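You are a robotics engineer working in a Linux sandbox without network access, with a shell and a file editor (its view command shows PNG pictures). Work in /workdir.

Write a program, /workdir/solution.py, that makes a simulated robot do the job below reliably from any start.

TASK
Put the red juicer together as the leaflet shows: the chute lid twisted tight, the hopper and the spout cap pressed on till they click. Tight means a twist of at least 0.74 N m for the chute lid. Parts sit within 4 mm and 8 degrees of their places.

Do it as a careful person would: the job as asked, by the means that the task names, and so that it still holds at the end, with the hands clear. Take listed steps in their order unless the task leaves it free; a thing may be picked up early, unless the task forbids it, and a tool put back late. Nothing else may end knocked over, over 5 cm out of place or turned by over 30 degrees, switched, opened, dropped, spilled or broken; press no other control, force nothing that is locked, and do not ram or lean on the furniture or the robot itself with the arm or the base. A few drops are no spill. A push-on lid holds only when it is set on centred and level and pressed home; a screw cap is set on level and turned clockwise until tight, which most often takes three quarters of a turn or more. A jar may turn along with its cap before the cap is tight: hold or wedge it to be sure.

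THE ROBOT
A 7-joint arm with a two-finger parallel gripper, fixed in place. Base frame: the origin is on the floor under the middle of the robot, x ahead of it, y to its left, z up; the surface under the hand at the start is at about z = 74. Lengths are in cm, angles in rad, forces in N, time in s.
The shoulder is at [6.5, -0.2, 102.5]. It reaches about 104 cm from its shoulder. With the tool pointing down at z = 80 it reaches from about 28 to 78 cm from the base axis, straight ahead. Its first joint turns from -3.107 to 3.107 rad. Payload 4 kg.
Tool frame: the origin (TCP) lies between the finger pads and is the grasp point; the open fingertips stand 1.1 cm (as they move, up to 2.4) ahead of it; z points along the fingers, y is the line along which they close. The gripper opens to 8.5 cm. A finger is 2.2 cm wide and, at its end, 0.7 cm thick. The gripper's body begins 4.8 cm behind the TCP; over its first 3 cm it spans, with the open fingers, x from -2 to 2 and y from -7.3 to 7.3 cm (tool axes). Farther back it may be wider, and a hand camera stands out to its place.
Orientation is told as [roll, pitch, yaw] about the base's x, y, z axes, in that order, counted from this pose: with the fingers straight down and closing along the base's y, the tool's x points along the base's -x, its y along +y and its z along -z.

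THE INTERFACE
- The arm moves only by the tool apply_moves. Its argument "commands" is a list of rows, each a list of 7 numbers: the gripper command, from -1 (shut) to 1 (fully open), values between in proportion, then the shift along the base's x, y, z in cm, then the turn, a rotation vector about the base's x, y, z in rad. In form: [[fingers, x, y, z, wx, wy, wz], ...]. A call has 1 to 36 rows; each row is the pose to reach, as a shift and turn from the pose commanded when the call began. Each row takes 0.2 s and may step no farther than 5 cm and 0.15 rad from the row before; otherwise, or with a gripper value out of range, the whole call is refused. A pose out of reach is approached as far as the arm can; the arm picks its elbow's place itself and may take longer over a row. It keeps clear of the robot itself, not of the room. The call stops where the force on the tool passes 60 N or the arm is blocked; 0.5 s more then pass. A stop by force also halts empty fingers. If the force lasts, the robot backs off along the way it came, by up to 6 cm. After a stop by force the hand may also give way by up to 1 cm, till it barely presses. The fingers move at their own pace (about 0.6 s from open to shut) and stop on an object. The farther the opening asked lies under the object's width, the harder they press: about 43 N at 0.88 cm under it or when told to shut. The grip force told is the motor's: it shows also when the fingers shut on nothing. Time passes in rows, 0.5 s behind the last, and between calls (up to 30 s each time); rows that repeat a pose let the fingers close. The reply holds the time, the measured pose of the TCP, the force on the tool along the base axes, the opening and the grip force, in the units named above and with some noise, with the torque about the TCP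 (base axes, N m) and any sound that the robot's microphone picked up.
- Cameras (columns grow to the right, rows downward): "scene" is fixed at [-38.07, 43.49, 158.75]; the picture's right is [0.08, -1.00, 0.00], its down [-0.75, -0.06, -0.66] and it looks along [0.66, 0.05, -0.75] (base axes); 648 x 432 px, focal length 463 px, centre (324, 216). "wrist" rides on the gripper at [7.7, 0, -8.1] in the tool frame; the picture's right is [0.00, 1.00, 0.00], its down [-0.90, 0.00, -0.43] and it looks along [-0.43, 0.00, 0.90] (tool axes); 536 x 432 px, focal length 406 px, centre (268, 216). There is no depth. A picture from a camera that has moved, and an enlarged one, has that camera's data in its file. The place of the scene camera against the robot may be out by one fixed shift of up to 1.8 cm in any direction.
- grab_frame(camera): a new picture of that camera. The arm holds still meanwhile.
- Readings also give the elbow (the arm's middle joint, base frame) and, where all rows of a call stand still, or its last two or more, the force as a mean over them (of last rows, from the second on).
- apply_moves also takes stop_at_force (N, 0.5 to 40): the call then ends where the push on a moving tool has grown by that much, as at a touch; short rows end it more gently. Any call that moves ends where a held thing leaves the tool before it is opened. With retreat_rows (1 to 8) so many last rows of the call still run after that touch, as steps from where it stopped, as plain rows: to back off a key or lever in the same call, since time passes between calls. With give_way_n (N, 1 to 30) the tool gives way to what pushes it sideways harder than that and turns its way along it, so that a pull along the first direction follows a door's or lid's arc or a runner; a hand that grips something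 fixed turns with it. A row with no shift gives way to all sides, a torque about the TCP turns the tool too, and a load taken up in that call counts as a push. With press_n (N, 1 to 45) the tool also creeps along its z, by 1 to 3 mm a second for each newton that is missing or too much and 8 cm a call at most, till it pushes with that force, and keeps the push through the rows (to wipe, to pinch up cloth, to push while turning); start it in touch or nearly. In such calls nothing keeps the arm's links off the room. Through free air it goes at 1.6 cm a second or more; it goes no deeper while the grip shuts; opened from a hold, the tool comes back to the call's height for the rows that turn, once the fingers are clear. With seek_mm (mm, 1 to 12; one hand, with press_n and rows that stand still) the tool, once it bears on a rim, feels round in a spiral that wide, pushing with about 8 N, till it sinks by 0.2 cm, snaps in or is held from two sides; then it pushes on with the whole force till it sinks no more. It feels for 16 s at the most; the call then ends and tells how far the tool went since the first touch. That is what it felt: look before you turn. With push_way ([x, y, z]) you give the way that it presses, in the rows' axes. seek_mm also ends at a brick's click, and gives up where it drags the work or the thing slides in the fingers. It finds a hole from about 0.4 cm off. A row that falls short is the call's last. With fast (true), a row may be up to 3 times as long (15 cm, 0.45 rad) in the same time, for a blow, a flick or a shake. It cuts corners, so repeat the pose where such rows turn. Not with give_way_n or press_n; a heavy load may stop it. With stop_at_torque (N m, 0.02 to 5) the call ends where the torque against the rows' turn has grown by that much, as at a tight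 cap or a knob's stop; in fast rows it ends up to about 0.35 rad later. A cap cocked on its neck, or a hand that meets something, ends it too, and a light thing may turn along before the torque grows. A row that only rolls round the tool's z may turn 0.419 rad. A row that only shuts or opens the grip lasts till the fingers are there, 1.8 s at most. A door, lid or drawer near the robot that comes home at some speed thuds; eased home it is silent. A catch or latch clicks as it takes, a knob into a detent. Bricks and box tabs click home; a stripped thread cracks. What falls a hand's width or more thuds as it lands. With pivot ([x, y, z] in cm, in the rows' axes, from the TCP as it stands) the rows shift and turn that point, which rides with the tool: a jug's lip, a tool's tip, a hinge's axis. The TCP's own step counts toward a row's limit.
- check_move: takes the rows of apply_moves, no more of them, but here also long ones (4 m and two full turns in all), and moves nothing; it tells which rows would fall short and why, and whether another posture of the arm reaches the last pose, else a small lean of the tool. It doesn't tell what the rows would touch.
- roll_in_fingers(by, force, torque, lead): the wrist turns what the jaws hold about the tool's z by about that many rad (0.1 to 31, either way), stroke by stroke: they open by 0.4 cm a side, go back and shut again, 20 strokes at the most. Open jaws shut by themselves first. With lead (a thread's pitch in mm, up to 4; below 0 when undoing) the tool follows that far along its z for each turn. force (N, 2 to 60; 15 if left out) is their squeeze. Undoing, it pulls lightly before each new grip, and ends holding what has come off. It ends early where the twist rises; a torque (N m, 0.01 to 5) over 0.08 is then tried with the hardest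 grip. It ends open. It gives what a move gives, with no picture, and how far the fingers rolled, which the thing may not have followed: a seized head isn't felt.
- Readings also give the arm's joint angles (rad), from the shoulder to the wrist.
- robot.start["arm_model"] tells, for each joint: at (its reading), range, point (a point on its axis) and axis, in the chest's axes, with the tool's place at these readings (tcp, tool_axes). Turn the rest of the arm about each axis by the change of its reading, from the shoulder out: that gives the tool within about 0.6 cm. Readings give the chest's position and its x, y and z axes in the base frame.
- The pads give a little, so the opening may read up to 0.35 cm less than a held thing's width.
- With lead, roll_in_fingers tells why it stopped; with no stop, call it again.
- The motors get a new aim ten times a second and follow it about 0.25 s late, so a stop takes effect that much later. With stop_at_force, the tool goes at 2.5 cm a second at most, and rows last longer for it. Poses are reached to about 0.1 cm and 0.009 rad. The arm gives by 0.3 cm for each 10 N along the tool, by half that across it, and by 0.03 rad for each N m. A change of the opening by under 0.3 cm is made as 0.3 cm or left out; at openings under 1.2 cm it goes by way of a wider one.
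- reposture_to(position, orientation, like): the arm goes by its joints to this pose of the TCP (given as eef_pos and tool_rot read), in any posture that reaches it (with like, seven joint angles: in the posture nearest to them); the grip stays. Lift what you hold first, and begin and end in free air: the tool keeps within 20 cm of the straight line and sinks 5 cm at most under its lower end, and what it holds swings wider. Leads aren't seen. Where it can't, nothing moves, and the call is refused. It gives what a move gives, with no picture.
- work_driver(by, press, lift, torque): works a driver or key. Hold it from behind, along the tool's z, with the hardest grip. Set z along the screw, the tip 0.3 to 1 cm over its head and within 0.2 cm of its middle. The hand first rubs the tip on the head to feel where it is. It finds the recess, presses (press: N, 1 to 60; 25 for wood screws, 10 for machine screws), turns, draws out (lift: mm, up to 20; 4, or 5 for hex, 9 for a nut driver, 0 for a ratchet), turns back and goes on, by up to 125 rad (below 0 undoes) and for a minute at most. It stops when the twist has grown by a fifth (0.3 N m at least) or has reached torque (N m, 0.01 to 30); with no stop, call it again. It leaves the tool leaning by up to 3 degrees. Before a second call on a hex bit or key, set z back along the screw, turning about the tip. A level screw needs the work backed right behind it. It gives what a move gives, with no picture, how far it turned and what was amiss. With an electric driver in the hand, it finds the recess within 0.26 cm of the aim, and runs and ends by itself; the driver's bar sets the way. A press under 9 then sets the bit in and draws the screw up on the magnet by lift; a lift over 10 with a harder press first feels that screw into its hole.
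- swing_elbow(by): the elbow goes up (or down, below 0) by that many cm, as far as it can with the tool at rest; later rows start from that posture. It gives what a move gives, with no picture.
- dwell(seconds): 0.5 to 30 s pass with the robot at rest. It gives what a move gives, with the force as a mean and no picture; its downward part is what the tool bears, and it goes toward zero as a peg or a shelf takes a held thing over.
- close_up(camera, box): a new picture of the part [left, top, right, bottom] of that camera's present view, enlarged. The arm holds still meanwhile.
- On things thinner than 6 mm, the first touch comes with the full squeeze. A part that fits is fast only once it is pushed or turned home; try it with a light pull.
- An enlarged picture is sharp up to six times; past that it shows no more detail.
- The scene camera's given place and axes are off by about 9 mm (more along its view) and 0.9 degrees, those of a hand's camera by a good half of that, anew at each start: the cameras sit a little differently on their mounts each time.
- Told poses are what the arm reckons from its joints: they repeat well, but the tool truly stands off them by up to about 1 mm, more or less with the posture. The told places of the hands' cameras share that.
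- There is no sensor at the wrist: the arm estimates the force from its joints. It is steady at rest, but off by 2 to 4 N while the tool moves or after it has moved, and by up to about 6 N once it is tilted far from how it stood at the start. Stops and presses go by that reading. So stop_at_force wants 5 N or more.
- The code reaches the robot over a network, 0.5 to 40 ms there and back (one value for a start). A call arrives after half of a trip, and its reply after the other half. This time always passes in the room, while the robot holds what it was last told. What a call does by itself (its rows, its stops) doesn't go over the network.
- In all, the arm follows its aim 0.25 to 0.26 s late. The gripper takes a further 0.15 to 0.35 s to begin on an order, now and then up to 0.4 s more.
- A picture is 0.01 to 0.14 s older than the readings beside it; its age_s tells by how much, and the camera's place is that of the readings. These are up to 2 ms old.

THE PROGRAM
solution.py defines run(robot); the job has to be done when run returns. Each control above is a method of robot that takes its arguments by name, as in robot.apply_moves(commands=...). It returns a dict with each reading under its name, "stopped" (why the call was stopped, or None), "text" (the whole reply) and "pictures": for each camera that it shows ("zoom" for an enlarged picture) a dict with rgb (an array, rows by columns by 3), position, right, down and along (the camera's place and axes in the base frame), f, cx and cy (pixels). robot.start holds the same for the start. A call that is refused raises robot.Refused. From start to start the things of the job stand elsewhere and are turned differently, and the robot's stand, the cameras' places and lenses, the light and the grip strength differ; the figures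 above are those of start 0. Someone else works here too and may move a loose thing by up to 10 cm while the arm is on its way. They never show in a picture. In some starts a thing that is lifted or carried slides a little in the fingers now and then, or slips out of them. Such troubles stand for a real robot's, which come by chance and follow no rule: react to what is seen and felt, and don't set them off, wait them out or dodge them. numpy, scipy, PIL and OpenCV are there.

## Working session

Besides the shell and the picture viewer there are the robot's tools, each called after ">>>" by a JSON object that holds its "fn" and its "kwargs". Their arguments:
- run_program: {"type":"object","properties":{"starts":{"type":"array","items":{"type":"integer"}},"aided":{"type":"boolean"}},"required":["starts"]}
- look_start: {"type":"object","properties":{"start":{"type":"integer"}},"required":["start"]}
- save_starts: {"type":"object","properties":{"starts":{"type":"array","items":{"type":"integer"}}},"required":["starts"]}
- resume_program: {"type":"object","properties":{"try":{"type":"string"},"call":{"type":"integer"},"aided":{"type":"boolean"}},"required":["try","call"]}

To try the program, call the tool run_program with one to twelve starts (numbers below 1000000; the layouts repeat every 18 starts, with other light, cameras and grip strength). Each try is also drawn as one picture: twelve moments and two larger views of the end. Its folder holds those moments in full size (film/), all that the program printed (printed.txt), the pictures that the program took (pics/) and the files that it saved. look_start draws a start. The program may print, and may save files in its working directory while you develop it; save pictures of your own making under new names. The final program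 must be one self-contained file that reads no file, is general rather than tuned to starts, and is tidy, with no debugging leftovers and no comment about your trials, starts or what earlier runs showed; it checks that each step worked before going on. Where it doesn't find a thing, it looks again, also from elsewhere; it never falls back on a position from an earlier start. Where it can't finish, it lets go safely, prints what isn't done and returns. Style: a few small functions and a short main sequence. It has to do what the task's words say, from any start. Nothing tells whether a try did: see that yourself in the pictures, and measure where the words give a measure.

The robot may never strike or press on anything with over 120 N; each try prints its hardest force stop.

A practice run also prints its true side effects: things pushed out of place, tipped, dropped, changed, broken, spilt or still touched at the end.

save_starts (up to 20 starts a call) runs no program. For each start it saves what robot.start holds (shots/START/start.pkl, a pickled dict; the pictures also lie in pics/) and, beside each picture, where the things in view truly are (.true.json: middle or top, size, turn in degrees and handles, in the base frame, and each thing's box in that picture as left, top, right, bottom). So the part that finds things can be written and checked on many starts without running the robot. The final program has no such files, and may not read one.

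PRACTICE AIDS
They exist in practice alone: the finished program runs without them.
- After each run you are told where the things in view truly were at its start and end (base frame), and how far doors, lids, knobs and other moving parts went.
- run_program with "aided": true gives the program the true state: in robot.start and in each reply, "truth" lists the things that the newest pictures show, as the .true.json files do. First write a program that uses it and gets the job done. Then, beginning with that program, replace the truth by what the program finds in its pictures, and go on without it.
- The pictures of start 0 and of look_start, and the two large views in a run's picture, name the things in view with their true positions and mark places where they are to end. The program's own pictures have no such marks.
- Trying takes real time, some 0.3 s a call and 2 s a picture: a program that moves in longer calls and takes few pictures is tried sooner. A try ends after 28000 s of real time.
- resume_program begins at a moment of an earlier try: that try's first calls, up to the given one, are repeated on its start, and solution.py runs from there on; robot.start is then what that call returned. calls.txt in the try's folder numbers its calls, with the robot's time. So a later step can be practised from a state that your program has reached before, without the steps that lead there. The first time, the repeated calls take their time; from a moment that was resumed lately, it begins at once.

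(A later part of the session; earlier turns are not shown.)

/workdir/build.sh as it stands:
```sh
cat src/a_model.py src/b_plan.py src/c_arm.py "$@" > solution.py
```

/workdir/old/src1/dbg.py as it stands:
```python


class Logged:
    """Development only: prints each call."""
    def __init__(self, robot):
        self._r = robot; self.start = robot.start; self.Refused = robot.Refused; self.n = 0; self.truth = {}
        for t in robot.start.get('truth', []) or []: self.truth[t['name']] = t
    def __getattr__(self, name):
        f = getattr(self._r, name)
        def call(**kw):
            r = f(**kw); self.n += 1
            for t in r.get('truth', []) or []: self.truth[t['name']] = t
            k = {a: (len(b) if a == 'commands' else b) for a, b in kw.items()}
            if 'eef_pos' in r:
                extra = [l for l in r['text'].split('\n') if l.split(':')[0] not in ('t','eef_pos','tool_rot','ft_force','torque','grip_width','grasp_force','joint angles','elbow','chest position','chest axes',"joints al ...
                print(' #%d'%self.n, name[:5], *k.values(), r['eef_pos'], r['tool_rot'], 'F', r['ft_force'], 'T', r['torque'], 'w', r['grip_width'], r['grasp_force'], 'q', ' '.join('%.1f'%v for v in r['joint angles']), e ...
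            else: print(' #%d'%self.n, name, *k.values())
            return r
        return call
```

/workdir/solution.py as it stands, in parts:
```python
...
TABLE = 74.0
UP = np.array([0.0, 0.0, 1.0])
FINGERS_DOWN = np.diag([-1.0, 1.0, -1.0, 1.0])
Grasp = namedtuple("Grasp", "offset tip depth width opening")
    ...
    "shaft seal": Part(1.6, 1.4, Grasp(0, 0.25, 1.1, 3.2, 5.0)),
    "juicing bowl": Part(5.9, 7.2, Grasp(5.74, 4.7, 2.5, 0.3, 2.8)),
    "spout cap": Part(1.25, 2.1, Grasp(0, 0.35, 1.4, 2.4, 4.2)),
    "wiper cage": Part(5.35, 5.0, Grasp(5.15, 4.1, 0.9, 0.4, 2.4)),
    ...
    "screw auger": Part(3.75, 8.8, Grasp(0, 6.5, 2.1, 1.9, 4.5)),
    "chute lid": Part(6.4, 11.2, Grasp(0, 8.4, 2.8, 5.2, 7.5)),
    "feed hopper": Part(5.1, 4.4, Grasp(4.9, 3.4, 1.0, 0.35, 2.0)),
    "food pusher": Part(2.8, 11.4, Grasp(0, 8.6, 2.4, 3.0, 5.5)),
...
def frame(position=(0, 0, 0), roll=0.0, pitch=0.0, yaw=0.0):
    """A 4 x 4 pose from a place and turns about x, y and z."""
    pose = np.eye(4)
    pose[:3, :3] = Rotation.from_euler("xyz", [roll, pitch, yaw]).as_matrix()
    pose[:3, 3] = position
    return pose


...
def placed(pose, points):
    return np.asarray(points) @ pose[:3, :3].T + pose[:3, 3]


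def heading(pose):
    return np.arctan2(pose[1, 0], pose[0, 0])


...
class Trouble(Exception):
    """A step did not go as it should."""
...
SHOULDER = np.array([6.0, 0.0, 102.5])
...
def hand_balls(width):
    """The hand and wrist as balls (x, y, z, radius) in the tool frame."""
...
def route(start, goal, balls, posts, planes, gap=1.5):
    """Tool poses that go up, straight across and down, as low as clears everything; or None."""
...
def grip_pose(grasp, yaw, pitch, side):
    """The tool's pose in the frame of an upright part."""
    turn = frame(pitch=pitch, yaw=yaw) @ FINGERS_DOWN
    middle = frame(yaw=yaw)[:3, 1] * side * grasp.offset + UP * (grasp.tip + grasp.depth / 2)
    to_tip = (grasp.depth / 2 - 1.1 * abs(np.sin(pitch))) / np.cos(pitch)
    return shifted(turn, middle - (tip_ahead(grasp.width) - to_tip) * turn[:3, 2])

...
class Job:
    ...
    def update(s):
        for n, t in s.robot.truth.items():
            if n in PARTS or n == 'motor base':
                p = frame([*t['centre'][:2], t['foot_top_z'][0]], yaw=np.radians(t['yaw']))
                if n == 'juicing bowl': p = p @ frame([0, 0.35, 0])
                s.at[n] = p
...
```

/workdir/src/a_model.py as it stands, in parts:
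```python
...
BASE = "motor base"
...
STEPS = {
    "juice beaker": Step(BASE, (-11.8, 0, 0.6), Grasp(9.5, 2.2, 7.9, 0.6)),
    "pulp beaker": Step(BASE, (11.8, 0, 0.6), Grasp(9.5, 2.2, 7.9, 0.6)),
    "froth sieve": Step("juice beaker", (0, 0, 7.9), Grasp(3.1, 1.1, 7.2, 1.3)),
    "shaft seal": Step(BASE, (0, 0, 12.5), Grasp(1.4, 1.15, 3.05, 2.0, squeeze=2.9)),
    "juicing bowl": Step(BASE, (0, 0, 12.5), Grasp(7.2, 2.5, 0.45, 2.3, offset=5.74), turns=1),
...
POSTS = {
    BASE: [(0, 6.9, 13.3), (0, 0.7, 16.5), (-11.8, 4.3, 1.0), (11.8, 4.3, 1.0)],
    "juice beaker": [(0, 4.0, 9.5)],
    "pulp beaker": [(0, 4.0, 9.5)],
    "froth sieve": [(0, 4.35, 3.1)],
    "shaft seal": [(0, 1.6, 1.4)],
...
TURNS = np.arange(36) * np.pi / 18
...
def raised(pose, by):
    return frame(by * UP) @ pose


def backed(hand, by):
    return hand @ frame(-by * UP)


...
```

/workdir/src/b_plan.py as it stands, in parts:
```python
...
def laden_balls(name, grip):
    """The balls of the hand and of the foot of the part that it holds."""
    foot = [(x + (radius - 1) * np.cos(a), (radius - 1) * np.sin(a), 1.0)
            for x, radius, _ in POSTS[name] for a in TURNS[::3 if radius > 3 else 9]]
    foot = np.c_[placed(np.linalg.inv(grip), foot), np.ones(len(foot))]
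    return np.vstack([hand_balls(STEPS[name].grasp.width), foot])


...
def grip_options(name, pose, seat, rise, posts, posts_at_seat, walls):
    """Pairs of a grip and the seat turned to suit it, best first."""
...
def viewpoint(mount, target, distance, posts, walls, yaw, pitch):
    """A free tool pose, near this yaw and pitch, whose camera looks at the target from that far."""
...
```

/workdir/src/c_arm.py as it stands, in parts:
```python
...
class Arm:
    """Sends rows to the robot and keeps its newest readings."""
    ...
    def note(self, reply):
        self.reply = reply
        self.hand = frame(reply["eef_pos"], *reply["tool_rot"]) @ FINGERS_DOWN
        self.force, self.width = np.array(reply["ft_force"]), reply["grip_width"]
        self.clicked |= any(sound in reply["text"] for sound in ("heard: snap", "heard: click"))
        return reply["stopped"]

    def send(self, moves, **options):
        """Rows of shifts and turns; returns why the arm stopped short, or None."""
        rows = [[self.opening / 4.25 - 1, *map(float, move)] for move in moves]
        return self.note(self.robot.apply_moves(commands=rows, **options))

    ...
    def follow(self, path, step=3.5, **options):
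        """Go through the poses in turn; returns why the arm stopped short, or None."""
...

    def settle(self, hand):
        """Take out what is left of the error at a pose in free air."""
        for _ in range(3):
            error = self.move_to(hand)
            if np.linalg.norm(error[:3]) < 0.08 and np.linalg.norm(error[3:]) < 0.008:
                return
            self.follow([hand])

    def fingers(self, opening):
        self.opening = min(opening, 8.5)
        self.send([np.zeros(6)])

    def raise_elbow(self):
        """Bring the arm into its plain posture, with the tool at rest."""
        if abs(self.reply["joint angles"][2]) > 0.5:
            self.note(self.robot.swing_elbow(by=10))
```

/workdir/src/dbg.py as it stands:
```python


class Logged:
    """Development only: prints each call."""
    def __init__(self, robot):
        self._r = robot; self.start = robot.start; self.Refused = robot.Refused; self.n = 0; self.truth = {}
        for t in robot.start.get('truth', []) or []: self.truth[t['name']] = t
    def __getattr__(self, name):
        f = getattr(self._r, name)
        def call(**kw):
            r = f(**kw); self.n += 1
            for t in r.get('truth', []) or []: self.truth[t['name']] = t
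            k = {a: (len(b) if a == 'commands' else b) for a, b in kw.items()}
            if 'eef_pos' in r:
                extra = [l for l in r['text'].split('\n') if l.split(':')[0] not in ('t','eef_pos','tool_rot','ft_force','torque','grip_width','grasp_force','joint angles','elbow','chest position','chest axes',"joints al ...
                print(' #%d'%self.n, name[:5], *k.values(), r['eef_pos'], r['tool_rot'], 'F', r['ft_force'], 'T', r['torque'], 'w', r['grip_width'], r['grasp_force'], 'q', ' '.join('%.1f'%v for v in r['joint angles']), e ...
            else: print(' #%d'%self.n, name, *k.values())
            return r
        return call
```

View /workdir/pics/m0.png

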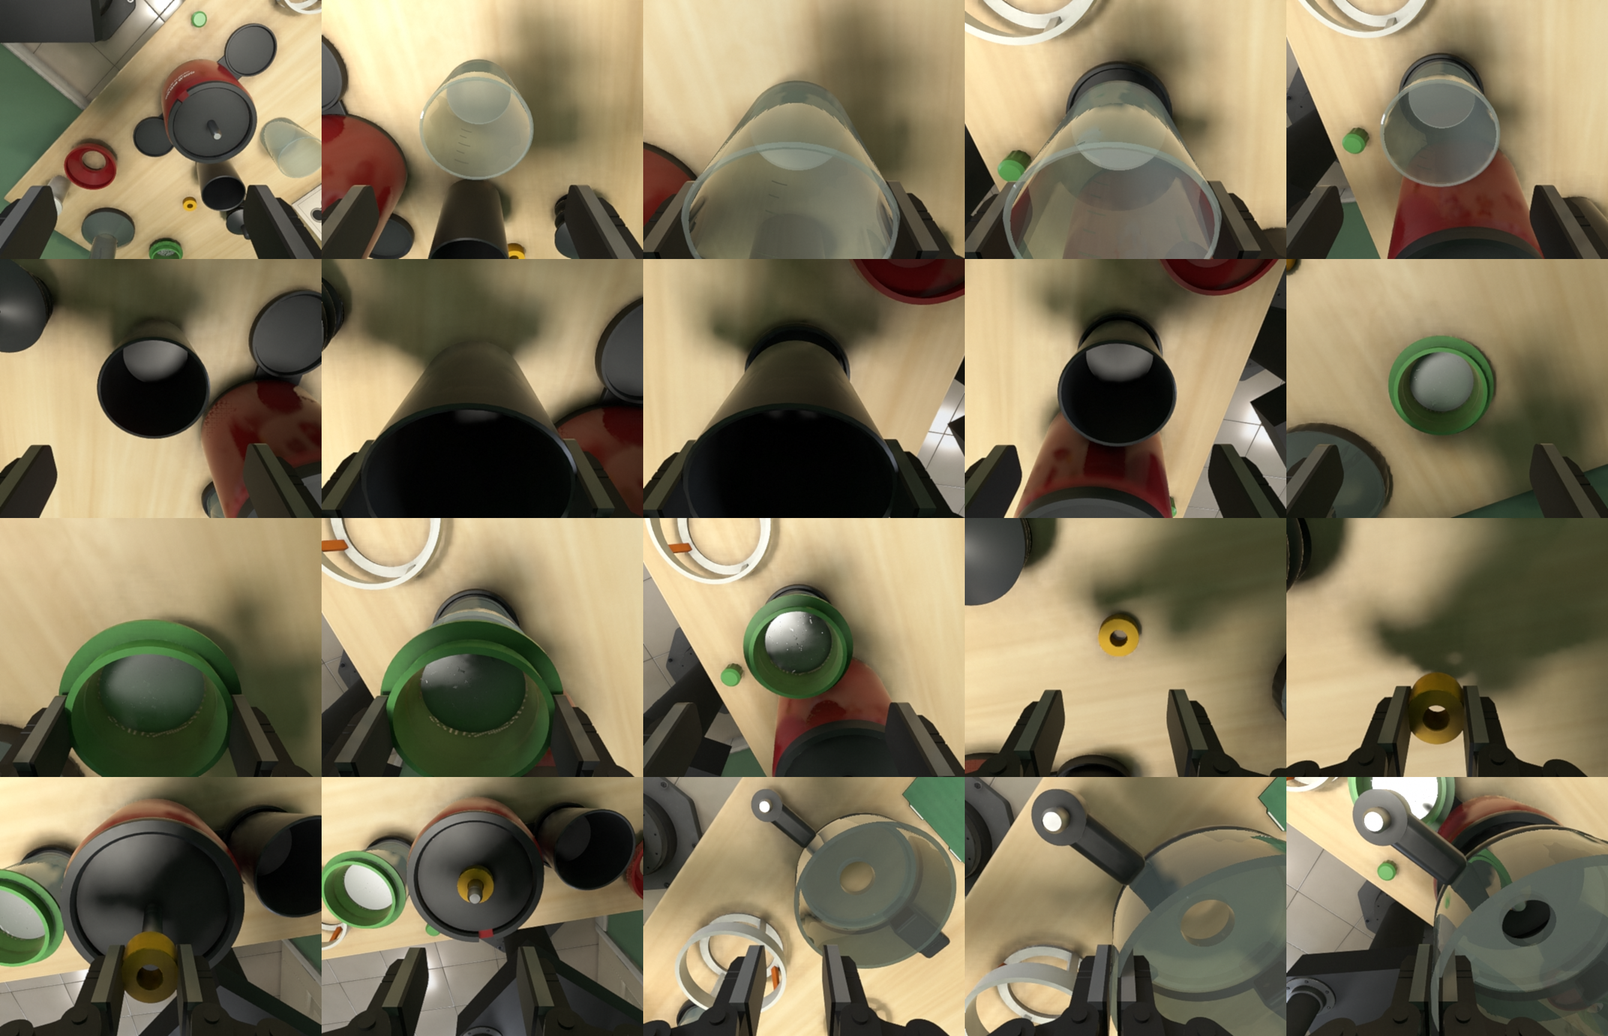

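View /workdir/pics/m1.png

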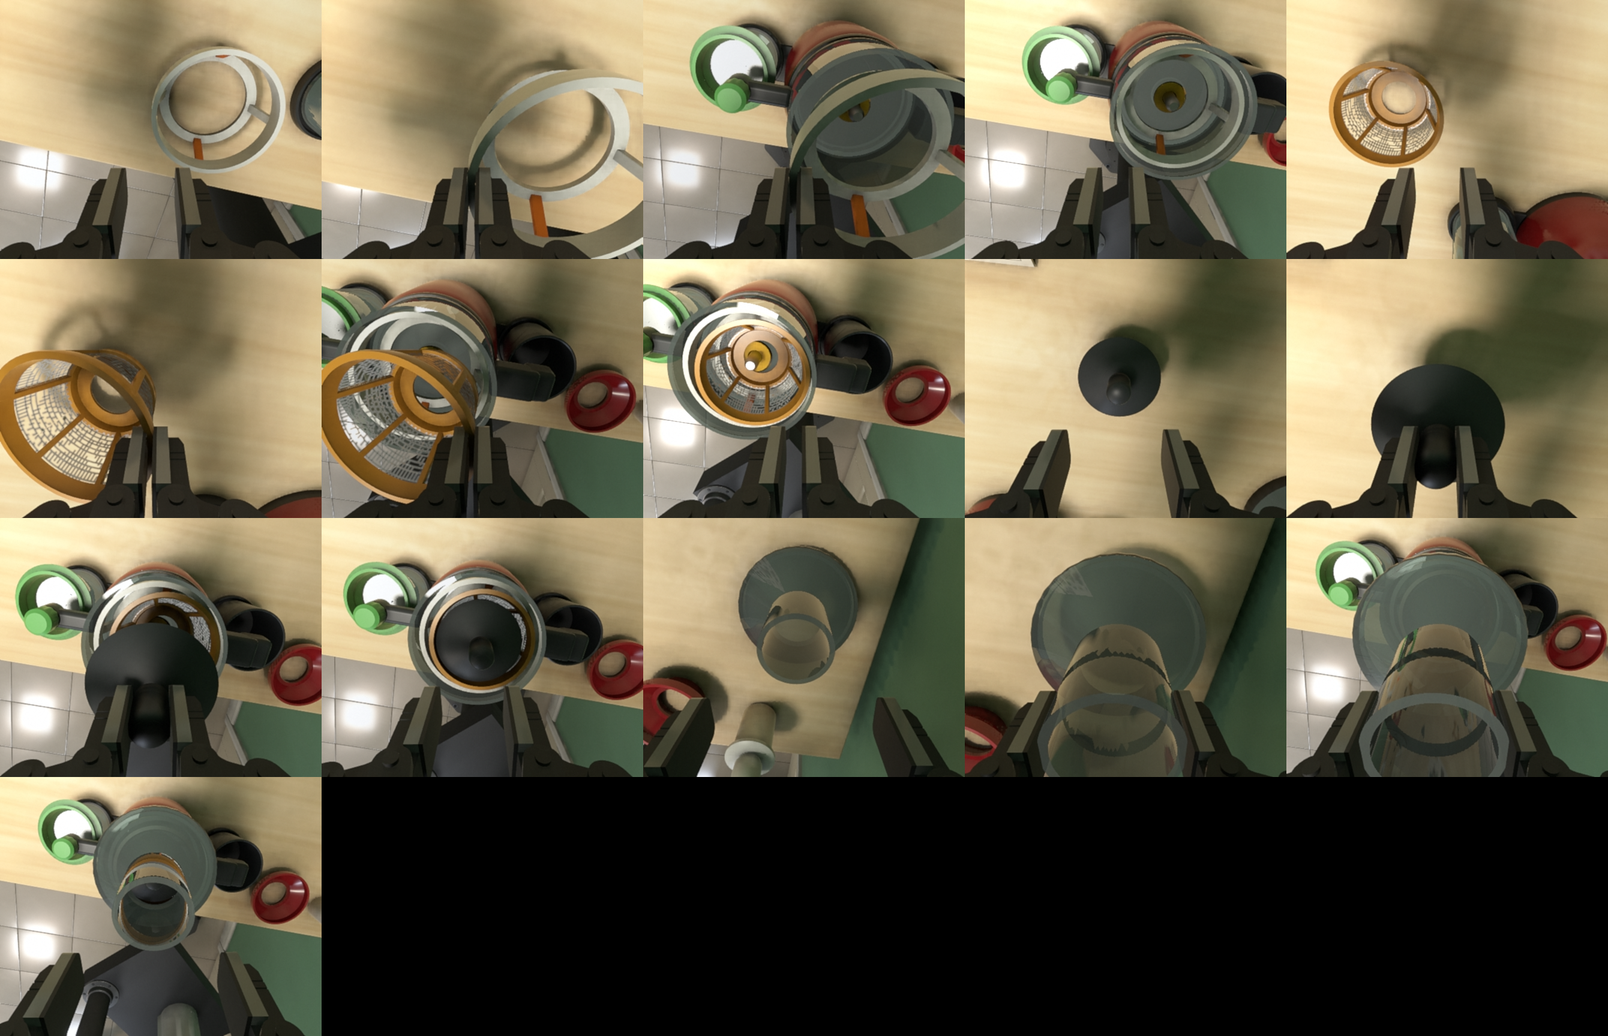

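```bash
cd /workdir; cat > src/e_stub.py <<'EOF'


import pickle, time
MOUNT = frame((7.7, 0, -8.25)) @ frame(pitch=-0.445) @ frame(yaw=np.pi / 2)


class Eye:
    def __init__(self, robot, arm):
        self.robot, self.arm, self.mount, self.log = robot, arm, MOUNT, []
        self.known = {}

    def shoot(self, tag, name=None, guess=None, camera='wrist'):
        r = self.robot.grab_frame(camera=camera)
        self.seen = {t['name']: t for t in r['truth']}
        for n, t in self.seen.items():
            k = self.known.get(n)
            if k and n != name and np.hypot(*np.subtract(t['centre'], k['centre'])[:2]) > 0.45:
                print('   MOVED', n, k['centre'], '->', t['centre'], t['yaw'], t['tilt'], 'at', tag, name)
            self.known[n] = t
        self.log.append(dict(call=self.robot.n, tag=tag, name=name, guess=guess, hand=self.arm.hand, width=self.arm.width, truth=self.seen, camera=camera))
        pickle.dump(self.log, open('log.pkl', 'wb'))
        if name: print('   SEE', tag, name, {k: v for k, v in self.seen.get(name, {}).items() if k in ('centre', 'yaw', 'tilt', 'foot_top_z')})

    def true(self, name):
        t = self.seen.get(name)
        if t is None: return None
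        p = frame([*t['centre'][:2], t['centre'][2] - t['size'][2] / 2], yaw=np.radians(t['yaw']))
        return p @ frame([0, 0.35, 0]) if name == 'juicing bowl' else p

    def locate(self, name, guess, tag='hover'):
        self.shoot(tag, name, guess)
        p = self.true(name)
        if p is None or self.seen[name]['tilt'] > 8 or np.linalg.norm(p[:3, 3] - guess[:3, 3]) > 1.5: return None
        if STEPS[name].turns == 36: p[:3, :3] = guess[:3, :3]
        return p

    def held(self, name, grip, tag):
        guess = self.arm.hand @ np.linalg.inv(grip)
        self.shoot(tag, name, guess)
        p = self.true(name)
        if p is None or np.linalg.norm(p[:3, 3] - guess[:3, 3]) > 2.5: return None
        print('   in hand off', np.round(p[:3, 3] - guess[:3, 3], 2))
        if STEPS[name].grasp.offset: return grip
        p[:3, :3] = guess[:3, :3]
        return np.linalg.inv(p) @ self.arm.hand
EOF
cat > src/f_job.py <<'EOF'


# ---------------------------------------------------------------- the job

class Job:
    """Knows where everything stands and does the steps of the leaflet."""

    def __init__(self, robot):
        self.arm = Arm(robot)
        self.eye = Eye(robot, self.arm)
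        self.at = {}
        self.walls = np.zeros((0, 4))

    def posts(self, but=None):
        return np.array([(*placed(pose, (x, 0, 0))[:2], radius, pose[2, 3] + height)
                         for name, pose in self.at.items() if name != but for x, radius, height in POSTS[name]])

    def travel(self, goal, name=None, grip=None):
        """Go to a pose over everything that stands about, empty or with a part in the hand."""
        balls = laden_balls(name, grip) if name else hand_balls(self.arm.opening)
        path = route(self.arm.hand, goal, balls, self.posts(name), self.walls)
        if path is None:
            raise Trouble("there is no free way")
        self.arm.go(path)
        self.arm.raise_elbow()
        self.arm.settle(goal)

    def look_at(self, target, distance, turn=0.0, pitch=0.445):
        outward = np.arctan2(*(target - SHOULDER)[1::-1]) - np.pi
        self.travel(viewpoint(self.eye.mount, target, distance, self.posts(), self.walls, outward + turn, pitch))

    def unfold(self):
        """Bring the hand over the base, with the arm in its plain posture."""
        bearing, now = (np.arctan2(*(pose[:3, 3] - SHOULDER)[1::-1]) for pose in (self.at[BASE], self.arm.hand))
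        over = SHOULDER + [42 * np.cos(bearing), 42 * np.sin(bearing), 10]
        self.arm.go([frame(over, yaw=bearing - now) @ FINGERS_DOWN])
        self.arm.note(self.arm.robot.reposture_to(position=over.tolist(), orientation=[0, 0.3, bearing - np.pi],
                                                  like=[bearing, 0.2, 0, 1.4, 0, 1.1, 0]))

    def survey(self):
        self.eye.shoot('scene', camera='scene')
        self.at[BASE] = base = self.eye.true(BASE)
        self.walls = np.array([(*placed(base, [52.5, y, 0])[:2], 3, 200) for y in range(-15, 50, 3)])
        self.unfold()
        for distance, turn, pitch in ((30, 0, 0.445), (24, 2.0, 0.0), (17, 0, 0.0), (24, -2.0, 0.0)):
            self.look_at(placed(base, (0, 0, 13)), distance, turn, pitch)
            self.eye.shoot('calib', BASE)
        for x, y in ((31, 0), (31, 22), (0, 20), (-31, 20), (-31, 0), (0, 0)):
            self.look_at(placed(base, (x, y, 0)), 46)
            self.eye.shoot('survey')
            self.at.update({n: self.eye.true(n) for n in STEPS if n in self.eye.seen})
        self.eye.shoot('scene', camera='scene')
        print('MISSING', [n for n in STEPS if n not in self.at])

    def search(self, name):
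        self.look_at(self.at[name][:3, 3] * [1, 1, 0] + TABLE * UP, 44)
        self.eye.shoot('search', name, self.at[name])
        self.eye.shoot('scene', name, camera='scene')
        self.at.update({n: self.eye.true(n) for n in STEPS if n in self.eye.seen})
        if self.eye.seen[name]['tilt'] > 10 or self.at[name][2, 3] > 74.5: raise RuntimeError('tipped')

    def seat(self, name):
        return self.at[STEPS[name].parent] @ frame(STEPS[name].place)

    def plan(self, name):
        """Choose the grip, the turn of the part in its seat, and the height from which it goes straight down."""
        seat, posts, grasp = self.seat(name), self.posts(name), STEPS[name].grasp
        around = np.hypot(*(posts[:, :2] - seat[:2, 3]).T) < 0.6
        rise = posts[around, 3].max() + 1.6 - seat[2, 3]
        for grip, turned in grip_options(name, self.at[name], seat, rise, posts, posts[~around], self.walls):
            take = self.at[name] @ grip
            if (route(self.arm.hand, backed(take, 9), hand_balls(grasp.width + grasp.play), self.posts(), self.walls)
                    and route(raised(take, 2), raised(turned @ grip, rise), laden_balls(name, grip), posts, self.walls)):
                return grip, heading(turned) - heading(seat), rise
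        raise Trouble(f"there is no way to take the {name}")

    def grasp(self, name, grip):
        """Look at the part from just behind the grip, go in and take hold."""
        arm, grasp = self.arm, STEPS[name].grasp
        arm.opening = min(grasp.width + grasp.play, 8.5)
        self.travel(backed(self.at[name] @ grip, 9))
        pose = self.eye.locate(name, self.at[name])
        if pose is None:
            raise Trouble(f"the {name} is not where it was")
        self.at[name] = pose
        near = backed(pose @ grip, grasp.depth + 0.8)
        arm.go([near], step=2.5)
        arm.settle(near)
        self.eye.locate(name, pose, 'near')
        if arm.follow([pose @ grip], step=0.5, stop_at_force=8):
            raise Trouble(f"the fingers met something at the {name}")
        arm.fingers(grasp.squeeze)
        arm.holding = True
        if abs(arm.width - grasp.width) > 0.3:
            raise Trouble(f"the fingers missed the {name}")

    def check_hold(self, name, grip, tag):
        grip = self.eye.held(name, grip, tag)
        if grip is None:
            raise Trouble(f"the {name} is not in the hand")
        return grip

    def lower(self, name, goal):
        """Set the part into its seat; where it lands on an edge, feel round for the way in."""
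        arm, drop = self.arm, STEPS[name].drop
        if drop:
            return arm.follow([raised(goal, drop)], step=0.4, stop_at_force=6)
        for shift in [(0, 0, 0)] + [(r * np.cos(a), r * np.sin(a), 0) for r in (0.17, 0.34) for a in TURNS[::6]]:
            aim = frame(shift) @ goal
            above = raised(aim, arm.hand[2, 3] - goal[2, 3] + 0.4 * any(shift))
            if any(shift):
                arm.go([above])
            arm.settle(above)
            if not arm.follow([raised(aim, 0.6)], step=0.4, stop_at_force=6):
                arm.follow([raised(aim, -0.8)], step=0.12, stop_at_force=5)
            print('   touch', np.round(arm.hand[:3, 3] - goal[:3, 3], 2))
            if arm.hand[2, 3] - goal[2, 3] < 0.4:
                return
        raise Trouble(f"the {name} does not go into its seat")

    def release(self, name, pose):
        arm, grasp = self.arm, STEPS[name].grasp
        arm.holding = False
        arm.fingers(grasp.width + min(grasp.play, 1.2))
        self.at[name] = pose
        clear = raised(arm.hand, grasp.depth + 0.5)
        arm.go([clear, backed(clear, 7)], step=1.5)

    def verify(self, name):
        seat = self.seat(name)
        pose = self.eye.locate(name, self.at[name], 'placed')
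        if pose is None or np.linalg.norm(pose[:3, 3] - seat[:3, 3]) > 0.5:
            raise Trouble(f"the {name} does not sit in its place")
        self.at[name] = pose

    def press_cap(self):
        """Press the cap home, leaning toward the bowl's middle so that the bowl does not tip."""
        arm, inward = self.arm, self.at["juicing bowl"][:3, 0]
        height = arm.hand[2, 3]
        arm.clicked = False
        for push in np.arange(1, 22, 0.7):
            load = arm.force - arm.rest
            lean = np.clip(0.05 * (3.5 + 0.5 * min(push, 16) + load @ inward), -0.1, 0.15)
            sink = np.clip(0.04 * (push - load[2]), -0.1, 0.15)
            arm.send([np.r_[lean * inward - sink * UP, 0, 0, 0]] * 2)
            print('   cap push %.1f H %.1f V %.1f dz %.2f' % (push, -(arm.force - arm.rest) @ inward, (arm.force - arm.rest)[2], arm.hand[2, 3] - height))
            if arm.clicked:
                return
            if arm.hand[2, 3] < height - 0.6:
                break
        raise Trouble("the spout cap did not click")

    def twist_lid(self):
        """Take the chute from straight above and turn it clockwise till the lid is at its stop."""
        arm, name = self.arm, "chute lid"
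        for _ in range(3):
            outward = np.arctan2(*(self.at[name][:3, 3] - SHOULDER)[1::-1]) - np.pi
            self.grasp(name, grip_pose(STEPS[name].grasp, outward + 1.2 - heading(self.at[name])))
            rest, firm = arm.twist, 0.0
            start = arm.hand
            turned = 0
            while turned < 2.6 and arm.twist - rest < 1.0 and firm < 0.9:
                step = 0.05 if firm or arm.twist - rest > 0.35 else 0.14
                turned, firm = turned + step, firm + step * (firm > 0 or arm.twist - rest > 0.55)
                arm.send([[0, 0, -0.15 * step, 0, 0, -step]])
                print('   lid turned %.2f T %.2f w %.2f Fz %.1f' % (turned, arm.twist - rest, arm.width, arm.force[2]))
            tight = arm.twist - rest > 0.85
            self.eye.shoot('twist', name)
            if tight:
                arm.send([[0, 0, 0, 0, 0, 0.04], [0, 0, 0, 0, 0, 0.08]])
            self.release(name, self.at[name])
            if tight:
                return
        raise Trouble("the chute lid did not get tight")

    def press_hopper(self):
        """Press the hopper home with both fingertips on the ledge round its hole."""
        arm, pose = self.arm, self.at["feed hopper"]
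        outward = np.arctan2(*(pose[:3, 3] - SHOULDER)[1::-1]) - np.pi
        ledge = frame(pose[:3, 3]) @ grip_pose(Grasp(1.8, 0, 4.7, 0), outward)
        arm.opening, arm.clicked = 4.7, False
        self.travel(raised(ledge, 6))
        arm.follow([raised(ledge, -1)], step=0.3, stop_at_force=6)
        for force in (15, 27, 35):
            if not arm.clicked:
                arm.send([np.zeros(6)] * 8, press_n=force, push_way=[0, 0, -1])
        arm.go([raised(ledge, 10)], step=1.5)
        if not arm.clicked:
            raise Trouble("the feed hopper did not click")

    def fit(self, name):
        """Take one part from the table and put it into its place."""
        arm = self.arm
        grip, turn, rise = self.plan(name)
        self.grasp(name, grip)
        arm.go([raised(arm.hand, 2)], step=1.0)
        grip = self.check_hold(name, grip, 'lifted')
        seat = self.seat(name) @ frame(yaw=turn)
        self.travel(raised(seat @ grip, rise), name, grip)
        grip = self.check_hold(name, grip, 'above')
        arm.rest = arm.force
        self.lower(name, seat @ grip)
        if name == "spout cap":
            self.press_cap()
        self.release(name, seat)
        self.verify(name)
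        if name == "chute lid":
            self.twist_lid()
            self.verify(name)
        if name == "feed hopper":
            self.press_hopper()
            self.verify(name)


def run(robot):
    robot = Logged(robot)
    job = Job(robot)
    job.survey()
    for name in STEPS:
        for attempt in range(3):
            print('=====', name, 't', job.arm.reply['t'])
            try:
                job.fit(name)
                break
            except Trouble as trouble:
                print('TROUBLE', trouble)
                job.eye.shoot('trouble', name)
                job.eye.shoot('scene', name, camera='scene')
                job.arm.holding = False
                job.arm.fingers(STEPS[name].grasp.width + 1.2)
                job.arm.go([raised(job.arm.hand, 6)])
                job.search(name)
        else:
            return
    job.eye.shoot('scene', camera='scene')
    print('END t', job.arm.reply['t'])
EOF
python - <<'EOF'
s=open('/workdir/src/c_arm.py').read()
s=s.replace('''        self.force, self.width = np.array(reply["ft_force"]), reply["grip_width"]
''','''        self.force, self.twist, self.width = np.array(reply["ft_force"]), reply["torque"][2], reply["grip_width"]
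''')
s=s.replace('''    def settle(self, hand):''','''    def go(self, path, step=3.5):
        """Follow a way that ought to be free."""
        stopped = self.follow(path, step)
        if stopped and "left the tool" in stopped and not self.holding:
            stopped = self.follow(path[-1:], step)
        if stopped:
            raise Trouble(f"the arm was stopped: {stopped}")

    def settle(self, hand):''')
s=s.replace("            self.follow([hand])\n","            self.go([hand])\n")
open('/workdir/src/c_arm.py','w').write(s)
EOF
sh build.sh src/dbg.py src/e_stub.py src/f_job.py; python -c "
exec(open('solution.py').read()); print(np.round(MOUNT,3))"
```

```text
[[ 0.    -0.903 -0.43   7.7  ]
 [ 1.     0.     0.     0.   ]
 [ 0.    -0.43   0.903 -8.25 ]
 [ 0.     0.     0.     1.   ]]
```

>>> {"fn": "run_program", "kwargs": {"starts": [0,2,6], "aided": true}}

```text
start 0: the program crashed; ended at 108 s after 99 calls; force stops 0; side effects: none; picture: runs/019_start0/film.png
truly, at the start (base frame, cm): motor base middle [26.0, 39.8, 82.2], turned -45.0 degrees; juice beaker middle [33.7, 56.2, 78.8], turned 15.0 degrees; pulp beaker middle [41.1, 43.9, 78.8], turned 143.0 degrees; froth sieve middle [66.6, 34.0, 75.5], turned 1.0 degrees; shaft seal middle [51.3, 39.3, 74.7], turned 144.0 degrees; juicing bowl middle [-1.1, 67.0, 77.6], turned 46.0 degrees; wiper cage middle [6.6, 54.3, 76.5], turned -40.0 degrees; cone strainer middle [19.6, 67.2, 76.8], turned -54.0 degrees; screw auger middle [52.7, 50.5, 78.4], turned 134.0 degrees; food pusher middle [45.8, 10.6, 79.6], turned -17.0 degrees; spout cap middle [12.7, 38.8, 75.0], turned -153.0 degrees; chute lid middle [59.2, 20.0, 79.6], turned -125.0 degrees; feed hopper middle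 [39.1, 19.0, 76.2], turned 48.0 degrees
truly, at the end (base frame, cm): motor base middle [26.7, 37.2, 82.2], turned -45.0 degrees; juice beaker middle [17.9, 47.9, 79.9], turned 15.0 degrees; pulp beaker middle [41.1, 43.9, 78.8], turned 143.0 degrees; froth sieve middle [66.6, 34.0, 75.5], turned 1.0 degrees; shaft seal middle [51.3, 39.3, 74.7], turned 144.0 degrees; juicing bowl middle [-1.1, 67.0, 77.6], turned 46.0 degrees; wiper cage middle [6.6, 54.3, 76.5], turned -40.0 degrees; cone strainer middle [19.6, 67.2, 76.8], turned -54.0 degrees; screw auger middle [52.7, 50.5, 78.4], turned 134.0 degrees; food pusher middle [45.8, 10.6, 79.6], turned -17.0 degrees; spout cap middle [12.7, 38.8, 75.0], turned -153.0 degrees; chute lid middle [59.2, 20.0, 79.6], turned -125.0 degrees; feed hopper middle [39.1, 19.0, 76.2], turned 48.0 degrees; red juicer leaflet middle [42.7, 84.1, 87.3], turned -42.0 degrees
truly, parts that move: green tray right inner wall turns from 90 (shut) to 0 (open) degrees: -0 at the start, -0 to -0 on the way, -0 at the end; green tray right wall top turns from 90 (shut) to 0 (open) degrees: -0 at the start, -0 to -0 on the way, -0 at the end; green tray right outer wall turns from 90 (shut) to 0 (open) degrees: 0 at the start, 0 to 0 on the way, 0 at the end
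F [-0.2, -1.2, -0.2] T [-0.09, -0.04, 0.1] w 7.92 43.2 q 1.3 0.7 -0.0 1.6 0.0 0.8 0.9 
 #92 apply 12 5 [17.95, 47.87, 83.8] [-0.005, 0.003, -0.96] F [-0.3, -1.2, 0.7] T [-0.11, -0.07, 0.12] w 7.92 43.0 q 1.3 0.7 -0.0 1.6 0.0 0.8 0.9 ["stopped in row 4: the force on the tool changed by as much as was asked; the commanded pose now lies on the row's line, as far along as the tool got"]
   touch [ 0.23 -0.28  0.58]
TROUBLE the juice beaker does not go into its seat
 #93 grab_frame wrist
   SEE trouble juice beaker {'centre': [17.9, 47.9, 79.9], 'yaw': 15.0, 'tilt': 0, 'foot_top_z': [75.1, 84.6]}
 #94 grab_frame scene
   SEE scene juice beaker {'centre': [17.9, 47.9, 79.9], 'yaw': 15.0, 'tilt': 0, 'foot_top_z': [75.1, 84.6]}
 #95 apply 1 [17.94, 47.87, 83.8] [-0.005, 0.003, -0.96] F [-0.1, -1.0, 0.4] T [-0.1, -0.08, 0.11] w 8.52 0.1 q 1.3 0.7 -0.0 1.6 0.0 0.8 0.9 ['mean force: [-0.2, -1.06, 0.36]']
 #96 apply 2 [17.92, 47.81, 89.8] [-0.003, 0.005, -0.96] F [0.7, 0.5, -1.0] T [-0.12, 0.23, -0.17] w 8.52 0.1 q 1.3 0.6 -0.0 1.6 0.0 1.0 0.8 
 #97 apply 15 [32.86, 54.48, 107.33] [-0.003, 0.395, -2.03] F [0.6, 0.8, 0.9] T [-0.39, 0.08, 0.0] w 8.52 0.1 q 1.3 0.4 0.3 1.3 -0.2 1.0 0.1 
 #98 grab_frame wrist
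   SEE search juice beaker {'centre': [17.9, 47.9, 79.9], 'yaw': 15.0, 'tilt': 0, 'foot_top_z': [75.1, 84.6]}
 #99 grab_frame scene
   SEE scene juice beaker {'centre': [17.9, 47.9, 79.9], 'yaw': 15.0, 'tilt': 0, 'foot_top_z': [75.1, 84.6]}
Traceback (most recent call last):
  File "solution.py", line 610, in run
    job.fit(name)
    ~~~~~~~^^^^^^
  File "solution.py", line 589, in fit
    self.lower(name, seat @ grip)
    ~~~~~~~~~~^^^^^^^^^^^^^^^^^^^
  File "solution.py", line 506, in lower
    raise Trouble(f"the {name} does not go into its seat")
<run_path>.Trouble: the juice beaker does not go into its seat

During handling of the above exception, another exception occurred:

Traceback (most recent call last):
  File "solution.py", line 619, in run
    job.search(name)
    ~~~~~~~~~~^^^^^^
  File "solution.py", line 447, in search
    if self.eye.seen[name]['tilt'] > 10 or self.at[name][2, 3] > 74.5: raise RuntimeError('tipped')
                                                                       ^^^^^^^^^^^^^^^^^^^^^^^^^^^^
RuntimeError: tipped

start 2: the program ran to its end; ended at 400 s after 316 calls; force stops 0; side effects: none; picture: runs/019_start2/film.png
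truly, at the start (base frame, cm): motor base middle [35.0, 42.4, 82.2], turned -47.0 degrees; juice beaker middle [40.5, 69.2, 78.8], turned -110.0 degrees; pulp beaker middle [53.2, 53.9, 78.8], turned 137.0 degrees; froth sieve middle [58.6, 37.9, 75.5], turned -47.0 degrees; shaft seal middle [54.8, 30.3, 74.7], turned 23.0 degrees; juicing bowl middle [6.0, 69.3, 77.6], turned -118.0 degrees; wiper cage middle [15.8, 56.4, 76.5], turned -44.0 degrees; cone strainer middle [26.0, 67.1, 76.8], turned 43.0 degrees; screw auger middle [80.7, 35.3, 78.4], turned 35.0 degrees; food pusher middle [58.3, 11.7, 79.6], turned 128.0 degrees; spout cap middle [43.5, 55.0, 75.0], turned -72.0 degrees; chute lid middle [72.2, 47.7, 79.6], turned 81.0 degrees; feed hopper middle [49.9, 20.3, 76.2], turned 44.0 degrees
truly, at the end (base frame, cm): motor base middle [35.0, 42.4, 82.2], turned -48.0 degrees; juice beaker middle [27.0, 51.1, 79.4], turned -164.0 degrees; pulp beaker middle [42.9, 33.7, 79.4], turned 163.0 degrees; froth sieve middle [27.1, 51.1, 84.1], turned -48.0 degrees; juicing bowl middle [34.9, 42.2, 90.1], turned -49.0 degrees; food pusher middle [35.1, 42.4, 102.7], turned 132.0 degrees; spout cap middle [28.2, 50.2, 90.6], turned -47.0 degrees; chute lid middle [35.1, 42.4, 98.1], turned -9.0 degrees; feed hopper middle [35.1, 42.4, 104.7], turned 41.0 degrees
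truly, parts that move: green tray right inner wall turns from 90 (shut) to 0 (open) degrees: -0 at the start, -0 to -0 on the way, -0 at the end; green tray right wall top turns from 90 (shut) to 0 (open) degrees: -0 at the start, -0 to -0 on the way, -0 at the end; green tray right outer wall turns from 90 (shut) to 0 (open) degrees: 0 at the start, 0 to 0 on the way, 0 at the end; green tray right front ear turns from 90 (shut) to 0 (open) degrees: -0 at the start, -0 to -0 on the way, -0 at the end
72, 85.2] [-0.005, 0.103, -2.306] F [-0.4, -0.5, -0.9] T [0.17, 0.12, 0.02] w 2.96 39.7 q 0.4 0.7 0.3 1.6 -0.3 0.9 0.9 ['mean force: [-0.49, -0.24, -0.86]']
 #302 apply 3 [58.33, 11.7, 87.17] [-0.005, 0.105, -2.306] F [-1.8, -1.5, -1.7] T [0.34, -0.05, 0.04] w 2.96 39.3 q 0.4 0.7 0.3 1.5 -0.3 0.9 0.9 
 #303 grab_frame wrist
   SEE lifted food pusher {'centre': [58.3, 11.7, 81.6], 'yaw': 128.0, 'tilt': 0, 'foot_top_z': [76.0, 87.2]}
   in hand off [-0.   -0.05 -0.03]
 #304 apply 19 [35.01, 42.49, 119.72] [0.007, 0.108, -2.227] F [-0.7, -1.5, -1.0] T [0.24, -0.04, 0.11] w 2.96 39.9 q 1.1 0.5 0.3 0.8 -0.1 1.8 0.0 
 #305 apply 1 [35.13, 42.36, 119.59] [-0.004, 0.103, -2.238] F [-0.1, 0.5, -1.4] T [0.02, 0.09, 0.01] w 2.96 39.6 q 1.1 0.5 0.3 0.8 -0.2 1.8 0.0 
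 #306 apply 1 [35.13, 42.5, 119.65] [-0.002, 0.103, -2.236] F [-1.3, 0.3, -2.7] T [0.07, -0.12, -0.05] w 2.96 40.3 q 1.1 0.5 0.3 0.8 -0.2 1.8 0.0 
 #307 grab_frame wrist
   SEE above food pusher {'centre': [35.1, 42.5, 114.1], 'yaw': 132.0, 'tilt': 0, 'foot_top_z': [108.4, 119.7]}
   in hand off [-0.01  0.04  0.02]
 #308 apply 1 [34.98, 42.39, 119.74] [0.005, 0.108, -2.225] F [-0.2, -0.1, -1.2] T [0.08, 0.05, 0.02] w 2.96 39.9 q 1.1 0.5 0.3 0.8 -0.1 1.8 0.0 
 #309 apply 1 [35.15, 42.38, 119.66] [-0.003, 0.103, -2.236] F [-0.6, -0.9, -0.9] T [0.24, 0.02, -0.01] w 2.96 39.2 q 1.1 0.5 0.3 0.8 -0.2 1.8 0.0 
 #310 apply 14 6 [35.18, 42.42, 114.25] [-0.001, 0.103, -2.236] F [-1.2, -0.3, -1.4] T [0.11, -0.01, 0.03] w 2.96 40.0 q 1.1 0.4 0.3 1.0 -0.1 1.6 0.0 
 #311 apply 14 6 [34.98, 42.35, 108.83] [-0.001, 0.103, -2.236] F [-1.5, -1.4, -0.8] T [0.3, -0.21, 0.03] w 2.96 39.4 q 1.2 0.4 0.3 1.2 -0.1 1.4 0.0 
 #312 apply 12 5 [35.1, 42.42, 108.31] [-0.003, 0.105, -2.236] F [-0.2, -0.5, 1.7] T [0.11, 0.02, 0.03] w 2.96 39.4 q 1.2 0.4 0.3 1.2 -0.1 1.4 0.0 ["stopped in row 8: the force on the tool changed by as much as was asked; the commanded pose now lies on the row's line, as far along as the tool got"]
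   touch [-0.    0.02  0.06]
 #313 apply 1 [35.1, 42.42, 108.31] [-0.003, 0.105, -2.236] F [-0.2, -0.5, 1.2] T [0.11, 0.03, 0.01] w 4.25 0.1 q 1.2 0.4 0.3 1.2 -0.1 1.4 0.0 ['mean force: [-0.34, -0.55, 1.26]']
 #314 apply 7 [34.75, 41.8, 117.95] [-0.003, 0.105, -2.236] F [-1.1, -1.7, -0.2] T [0.34, 0.0, 0.04] w 4.25 0.2 q 1.1 0.4 0.3 0.9 -0.1 1.7 0.0 
 #315 grab_frame wrist
   SEE placed food pusher {'centre': [35.1, 42.4, 102.7], 'yaw': 132.0, 'tilt': 0, 'foot_top_z': [97.1, 108.3]}
 #316 grab_frame scene
END t 400.1

start 6: the program ran to its end; ended at 409 s after 335 calls; force stops 0; side effects: none; picture: runs/019_start6/film.png
truly, at the start (base frame, cm): motor base middle [36.6, 36.3, 82.2], turned -45.0 degrees; juice beaker middle [41.5, 56.1, 78.8], turned 58.0 degrees; pulp beaker middle [54.7, 47.5, 78.8], turned 86.0 degrees; froth sieve middle [72.0, 39.1, 75.5], turned -148.0 degrees; shaft seal middle [64.9, 2.3, 74.7], turned 131.0 degrees; juicing bowl middle [9.7, 63.8, 77.6], turned 42.0 degrees; wiper cage middle [16.3, 49.4, 76.5], turned 134.0 degrees; cone strainer middle [25.9, 58.7, 76.8], turned -114.0 degrees; screw auger middle [80.8, 26.5, 78.4], turned 96.0 degrees; food pusher middle [58.4, 6.6, 79.6], turned -123.0 degrees; spout cap middle [46.6, 42.4, 75.0], turned 130.0 degrees; chute lid middle [69.3, 14.6, 79.6], turned 38.0 degrees; feed hopper middle [50.2, 13.3, 76.2], turned -55.0 degrees
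truly, at the end (base frame, cm): motor base middle [36.6, 36.3, 82.2], turned -45.0 degrees; juice beaker middle [28.3, 44.7, 79.4], turned 65.0 degrees; pulp beaker middle [44.9, 27.9, 79.4], turned 95.0 degrees; froth sieve middle [28.3, 44.7, 84.1], turned -175.0 degrees; juicing bowl middle [36.5, 36.1, 90.1], turned -46.0 degrees; food pusher middle [36.7, 36.4, 102.7], turned -125.0 degrees; spout cap middle [29.5, 43.7, 90.6], turned -175.0 degrees; chute lid middle [36.7, 36.2, 98.1], turned -55.0 degrees; feed hopper middle [36.7, 36.2, 104.7], turned -54.0 degrees
truly, parts that move: green tray right inner wall turns from 90 (shut) to 0 (open) degrees: -0 at the start, -0 to -0 on the way, -0 at the end; green tray right back ear turns from 90 (shut) to 0 (open) degrees: 0 at the start, 0 to 0 on the way, 0 at the end; green tray right wall top turns from 90 (shut) to 0 (open) degrees: -0 at the start, -0 to -0 on the way, -0 at the end; green tray right outer wall turns from 90 (shut) to 0 (open) degrees: 0 at the start, 0 to 0 on the way, 0 at the end; green tray right front ear turns from 90 (shut) to 0 (open) degrees: -0 at the start, -0 to -0 on the way, -0 at the end
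6.58, 85.15] [0.0, 0.103, -2.321] F [-0.5, -0.1, 0.8] T [0.01, -0.18, -0.14] w 2.96 37.7 q 0.1 0.7 0.1 1.6 -0.1 0.8 0.8 ['mean force: [-0.48, 0.03, 1.09]']
 #321 apply 3 [58.36, 6.56, 87.15] [0.001, 0.103, -2.321] F [-0.1, -0.8, -1.1] T [0.14, -0.18, -0.08] w 2.96 37.3 q 0.1 0.6 0.1 1.6 -0.1 0.9 0.8 
 #322 grab_frame wrist
   SEE lifted food pusher {'centre': [58.4, 6.6, 81.6], 'yaw': -123.0, 'tilt': 1, 'foot_top_z': [76.0, 87.3]}
   in hand off [ 0.03  0.05 -0.01]
 #323 apply 19 [36.58, 36.18, 119.59] [0.003, 0.1, -2.358] F [0.9, -0.3, 0.1] T [0.11, 0.01, -0.16] w 2.96 38.2 q 0.9 0.3 0.0 1.0 0.0 1.7 -0.1 
 #324 apply 1 [36.7, 36.12, 119.7] [-0.002, 0.11, -2.358] F [-0.1, -0.3, -0.5] T [-0.01, -0.09, -0.07] w 2.96 38.1 q 0.9 0.3 0.0 1.0 0.0 1.7 -0.1 
 #325 grab_frame wrist
   SEE above food pusher {'centre': [36.7, 36.1, 114.2], 'yaw': -125.0, 'tilt': 1, 'foot_top_z': [108.5, 119.8]}
   in hand off [-0.07 -0.14  0.05]
 #326 apply 1 [36.77, 36.26, 119.62] [0.002, 0.098, -2.358] F [-0.4, -0.4, 0.5] T [-0.08, -0.22, -0.02] w 2.96 37.7 q 0.9 0.3 0.0 1.0 0.0 1.7 -0.1 
 #327 apply 1 [36.73, 36.26, 119.81] [-0.002, 0.108, -2.358] F [-0.4, -0.2, 0.2] T [-0.16, -0.09, -0.09] w 2.96 37.9 q 0.9 0.3 0.0 1.0 0.0 1.7 -0.1 
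 #328 apply 1 [36.75, 36.3, 119.63] [-0.002, 0.108, -2.349] F [-0.3, 0.0, 0.8] T [-0.1, -0.16, -0.14] w 2.96 38.2 q 0.9 0.3 0.0 1.0 0.0 1.7 -0.1 
 #329 apply 14 6 [36.7, 36.27, 114.26] [-0.002, 0.107, -2.358] F [-0.7, 0.7, 0.7] T [-0.08, -0.32, 0.01] w 2.96 38.3 q 0.9 0.3 0.0 1.2 0.0 1.5 -0.1 
 #330 apply 14 6 [36.79, 36.32, 108.79] [-0.002, 0.107, -2.349] F [0.0, -0.4, 1.2] T [-0.02, -0.15, 0.02] w 2.96 37.4 q 0.9 0.3 0.0 1.3 -0.0 1.4 -0.1 
 #331 apply 12 5 [36.74, 36.21, 108.28] [-0.003, 0.101, -2.358] F [0.6, 0.1, 1.3] T [-0.04, -0.18, -0.02] w 2.96 37.7 q 0.9 0.3 0.0 1.4 -0.0 1.4 -0.1 ["stopped in row 9: the force on the tool changed by as much as was asked; the commanded pose now lies on the row's line, as far along as the tool got"]
   touch [ 0.01 -0.07  0.08]
 #332 apply 1 [36.76, 36.32, 108.24] [0.005, 0.105, -2.358] F [0.9, -0.3, -0.1] T [0.09, 0.0, 0.01] w 4.23 0.0 q 0.9 0.3 0.0 1.4 0.0 1.4 -0.1 ['mean force: [0.76, -0.24, 0.27]']
 #333 apply 7 [36.24, 35.77, 117.88] [0.005, 0.106, -2.358] F [0.4, 0.9, -0.2] T [-0.14, 0.05, -0.2] w 4.23 0.1 q 0.9 0.3 0.0 1.1 0.0 1.7 -0.1 
 #334 grab_frame wrist
   SEE placed food pusher {'centre': [36.7, 36.4, 102.7], 'yaw': -125.0, 'tilt': 0, 'foot_top_z': [97.1, 108.3]}
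 #335 grab_frame scene
END t 409.1
```

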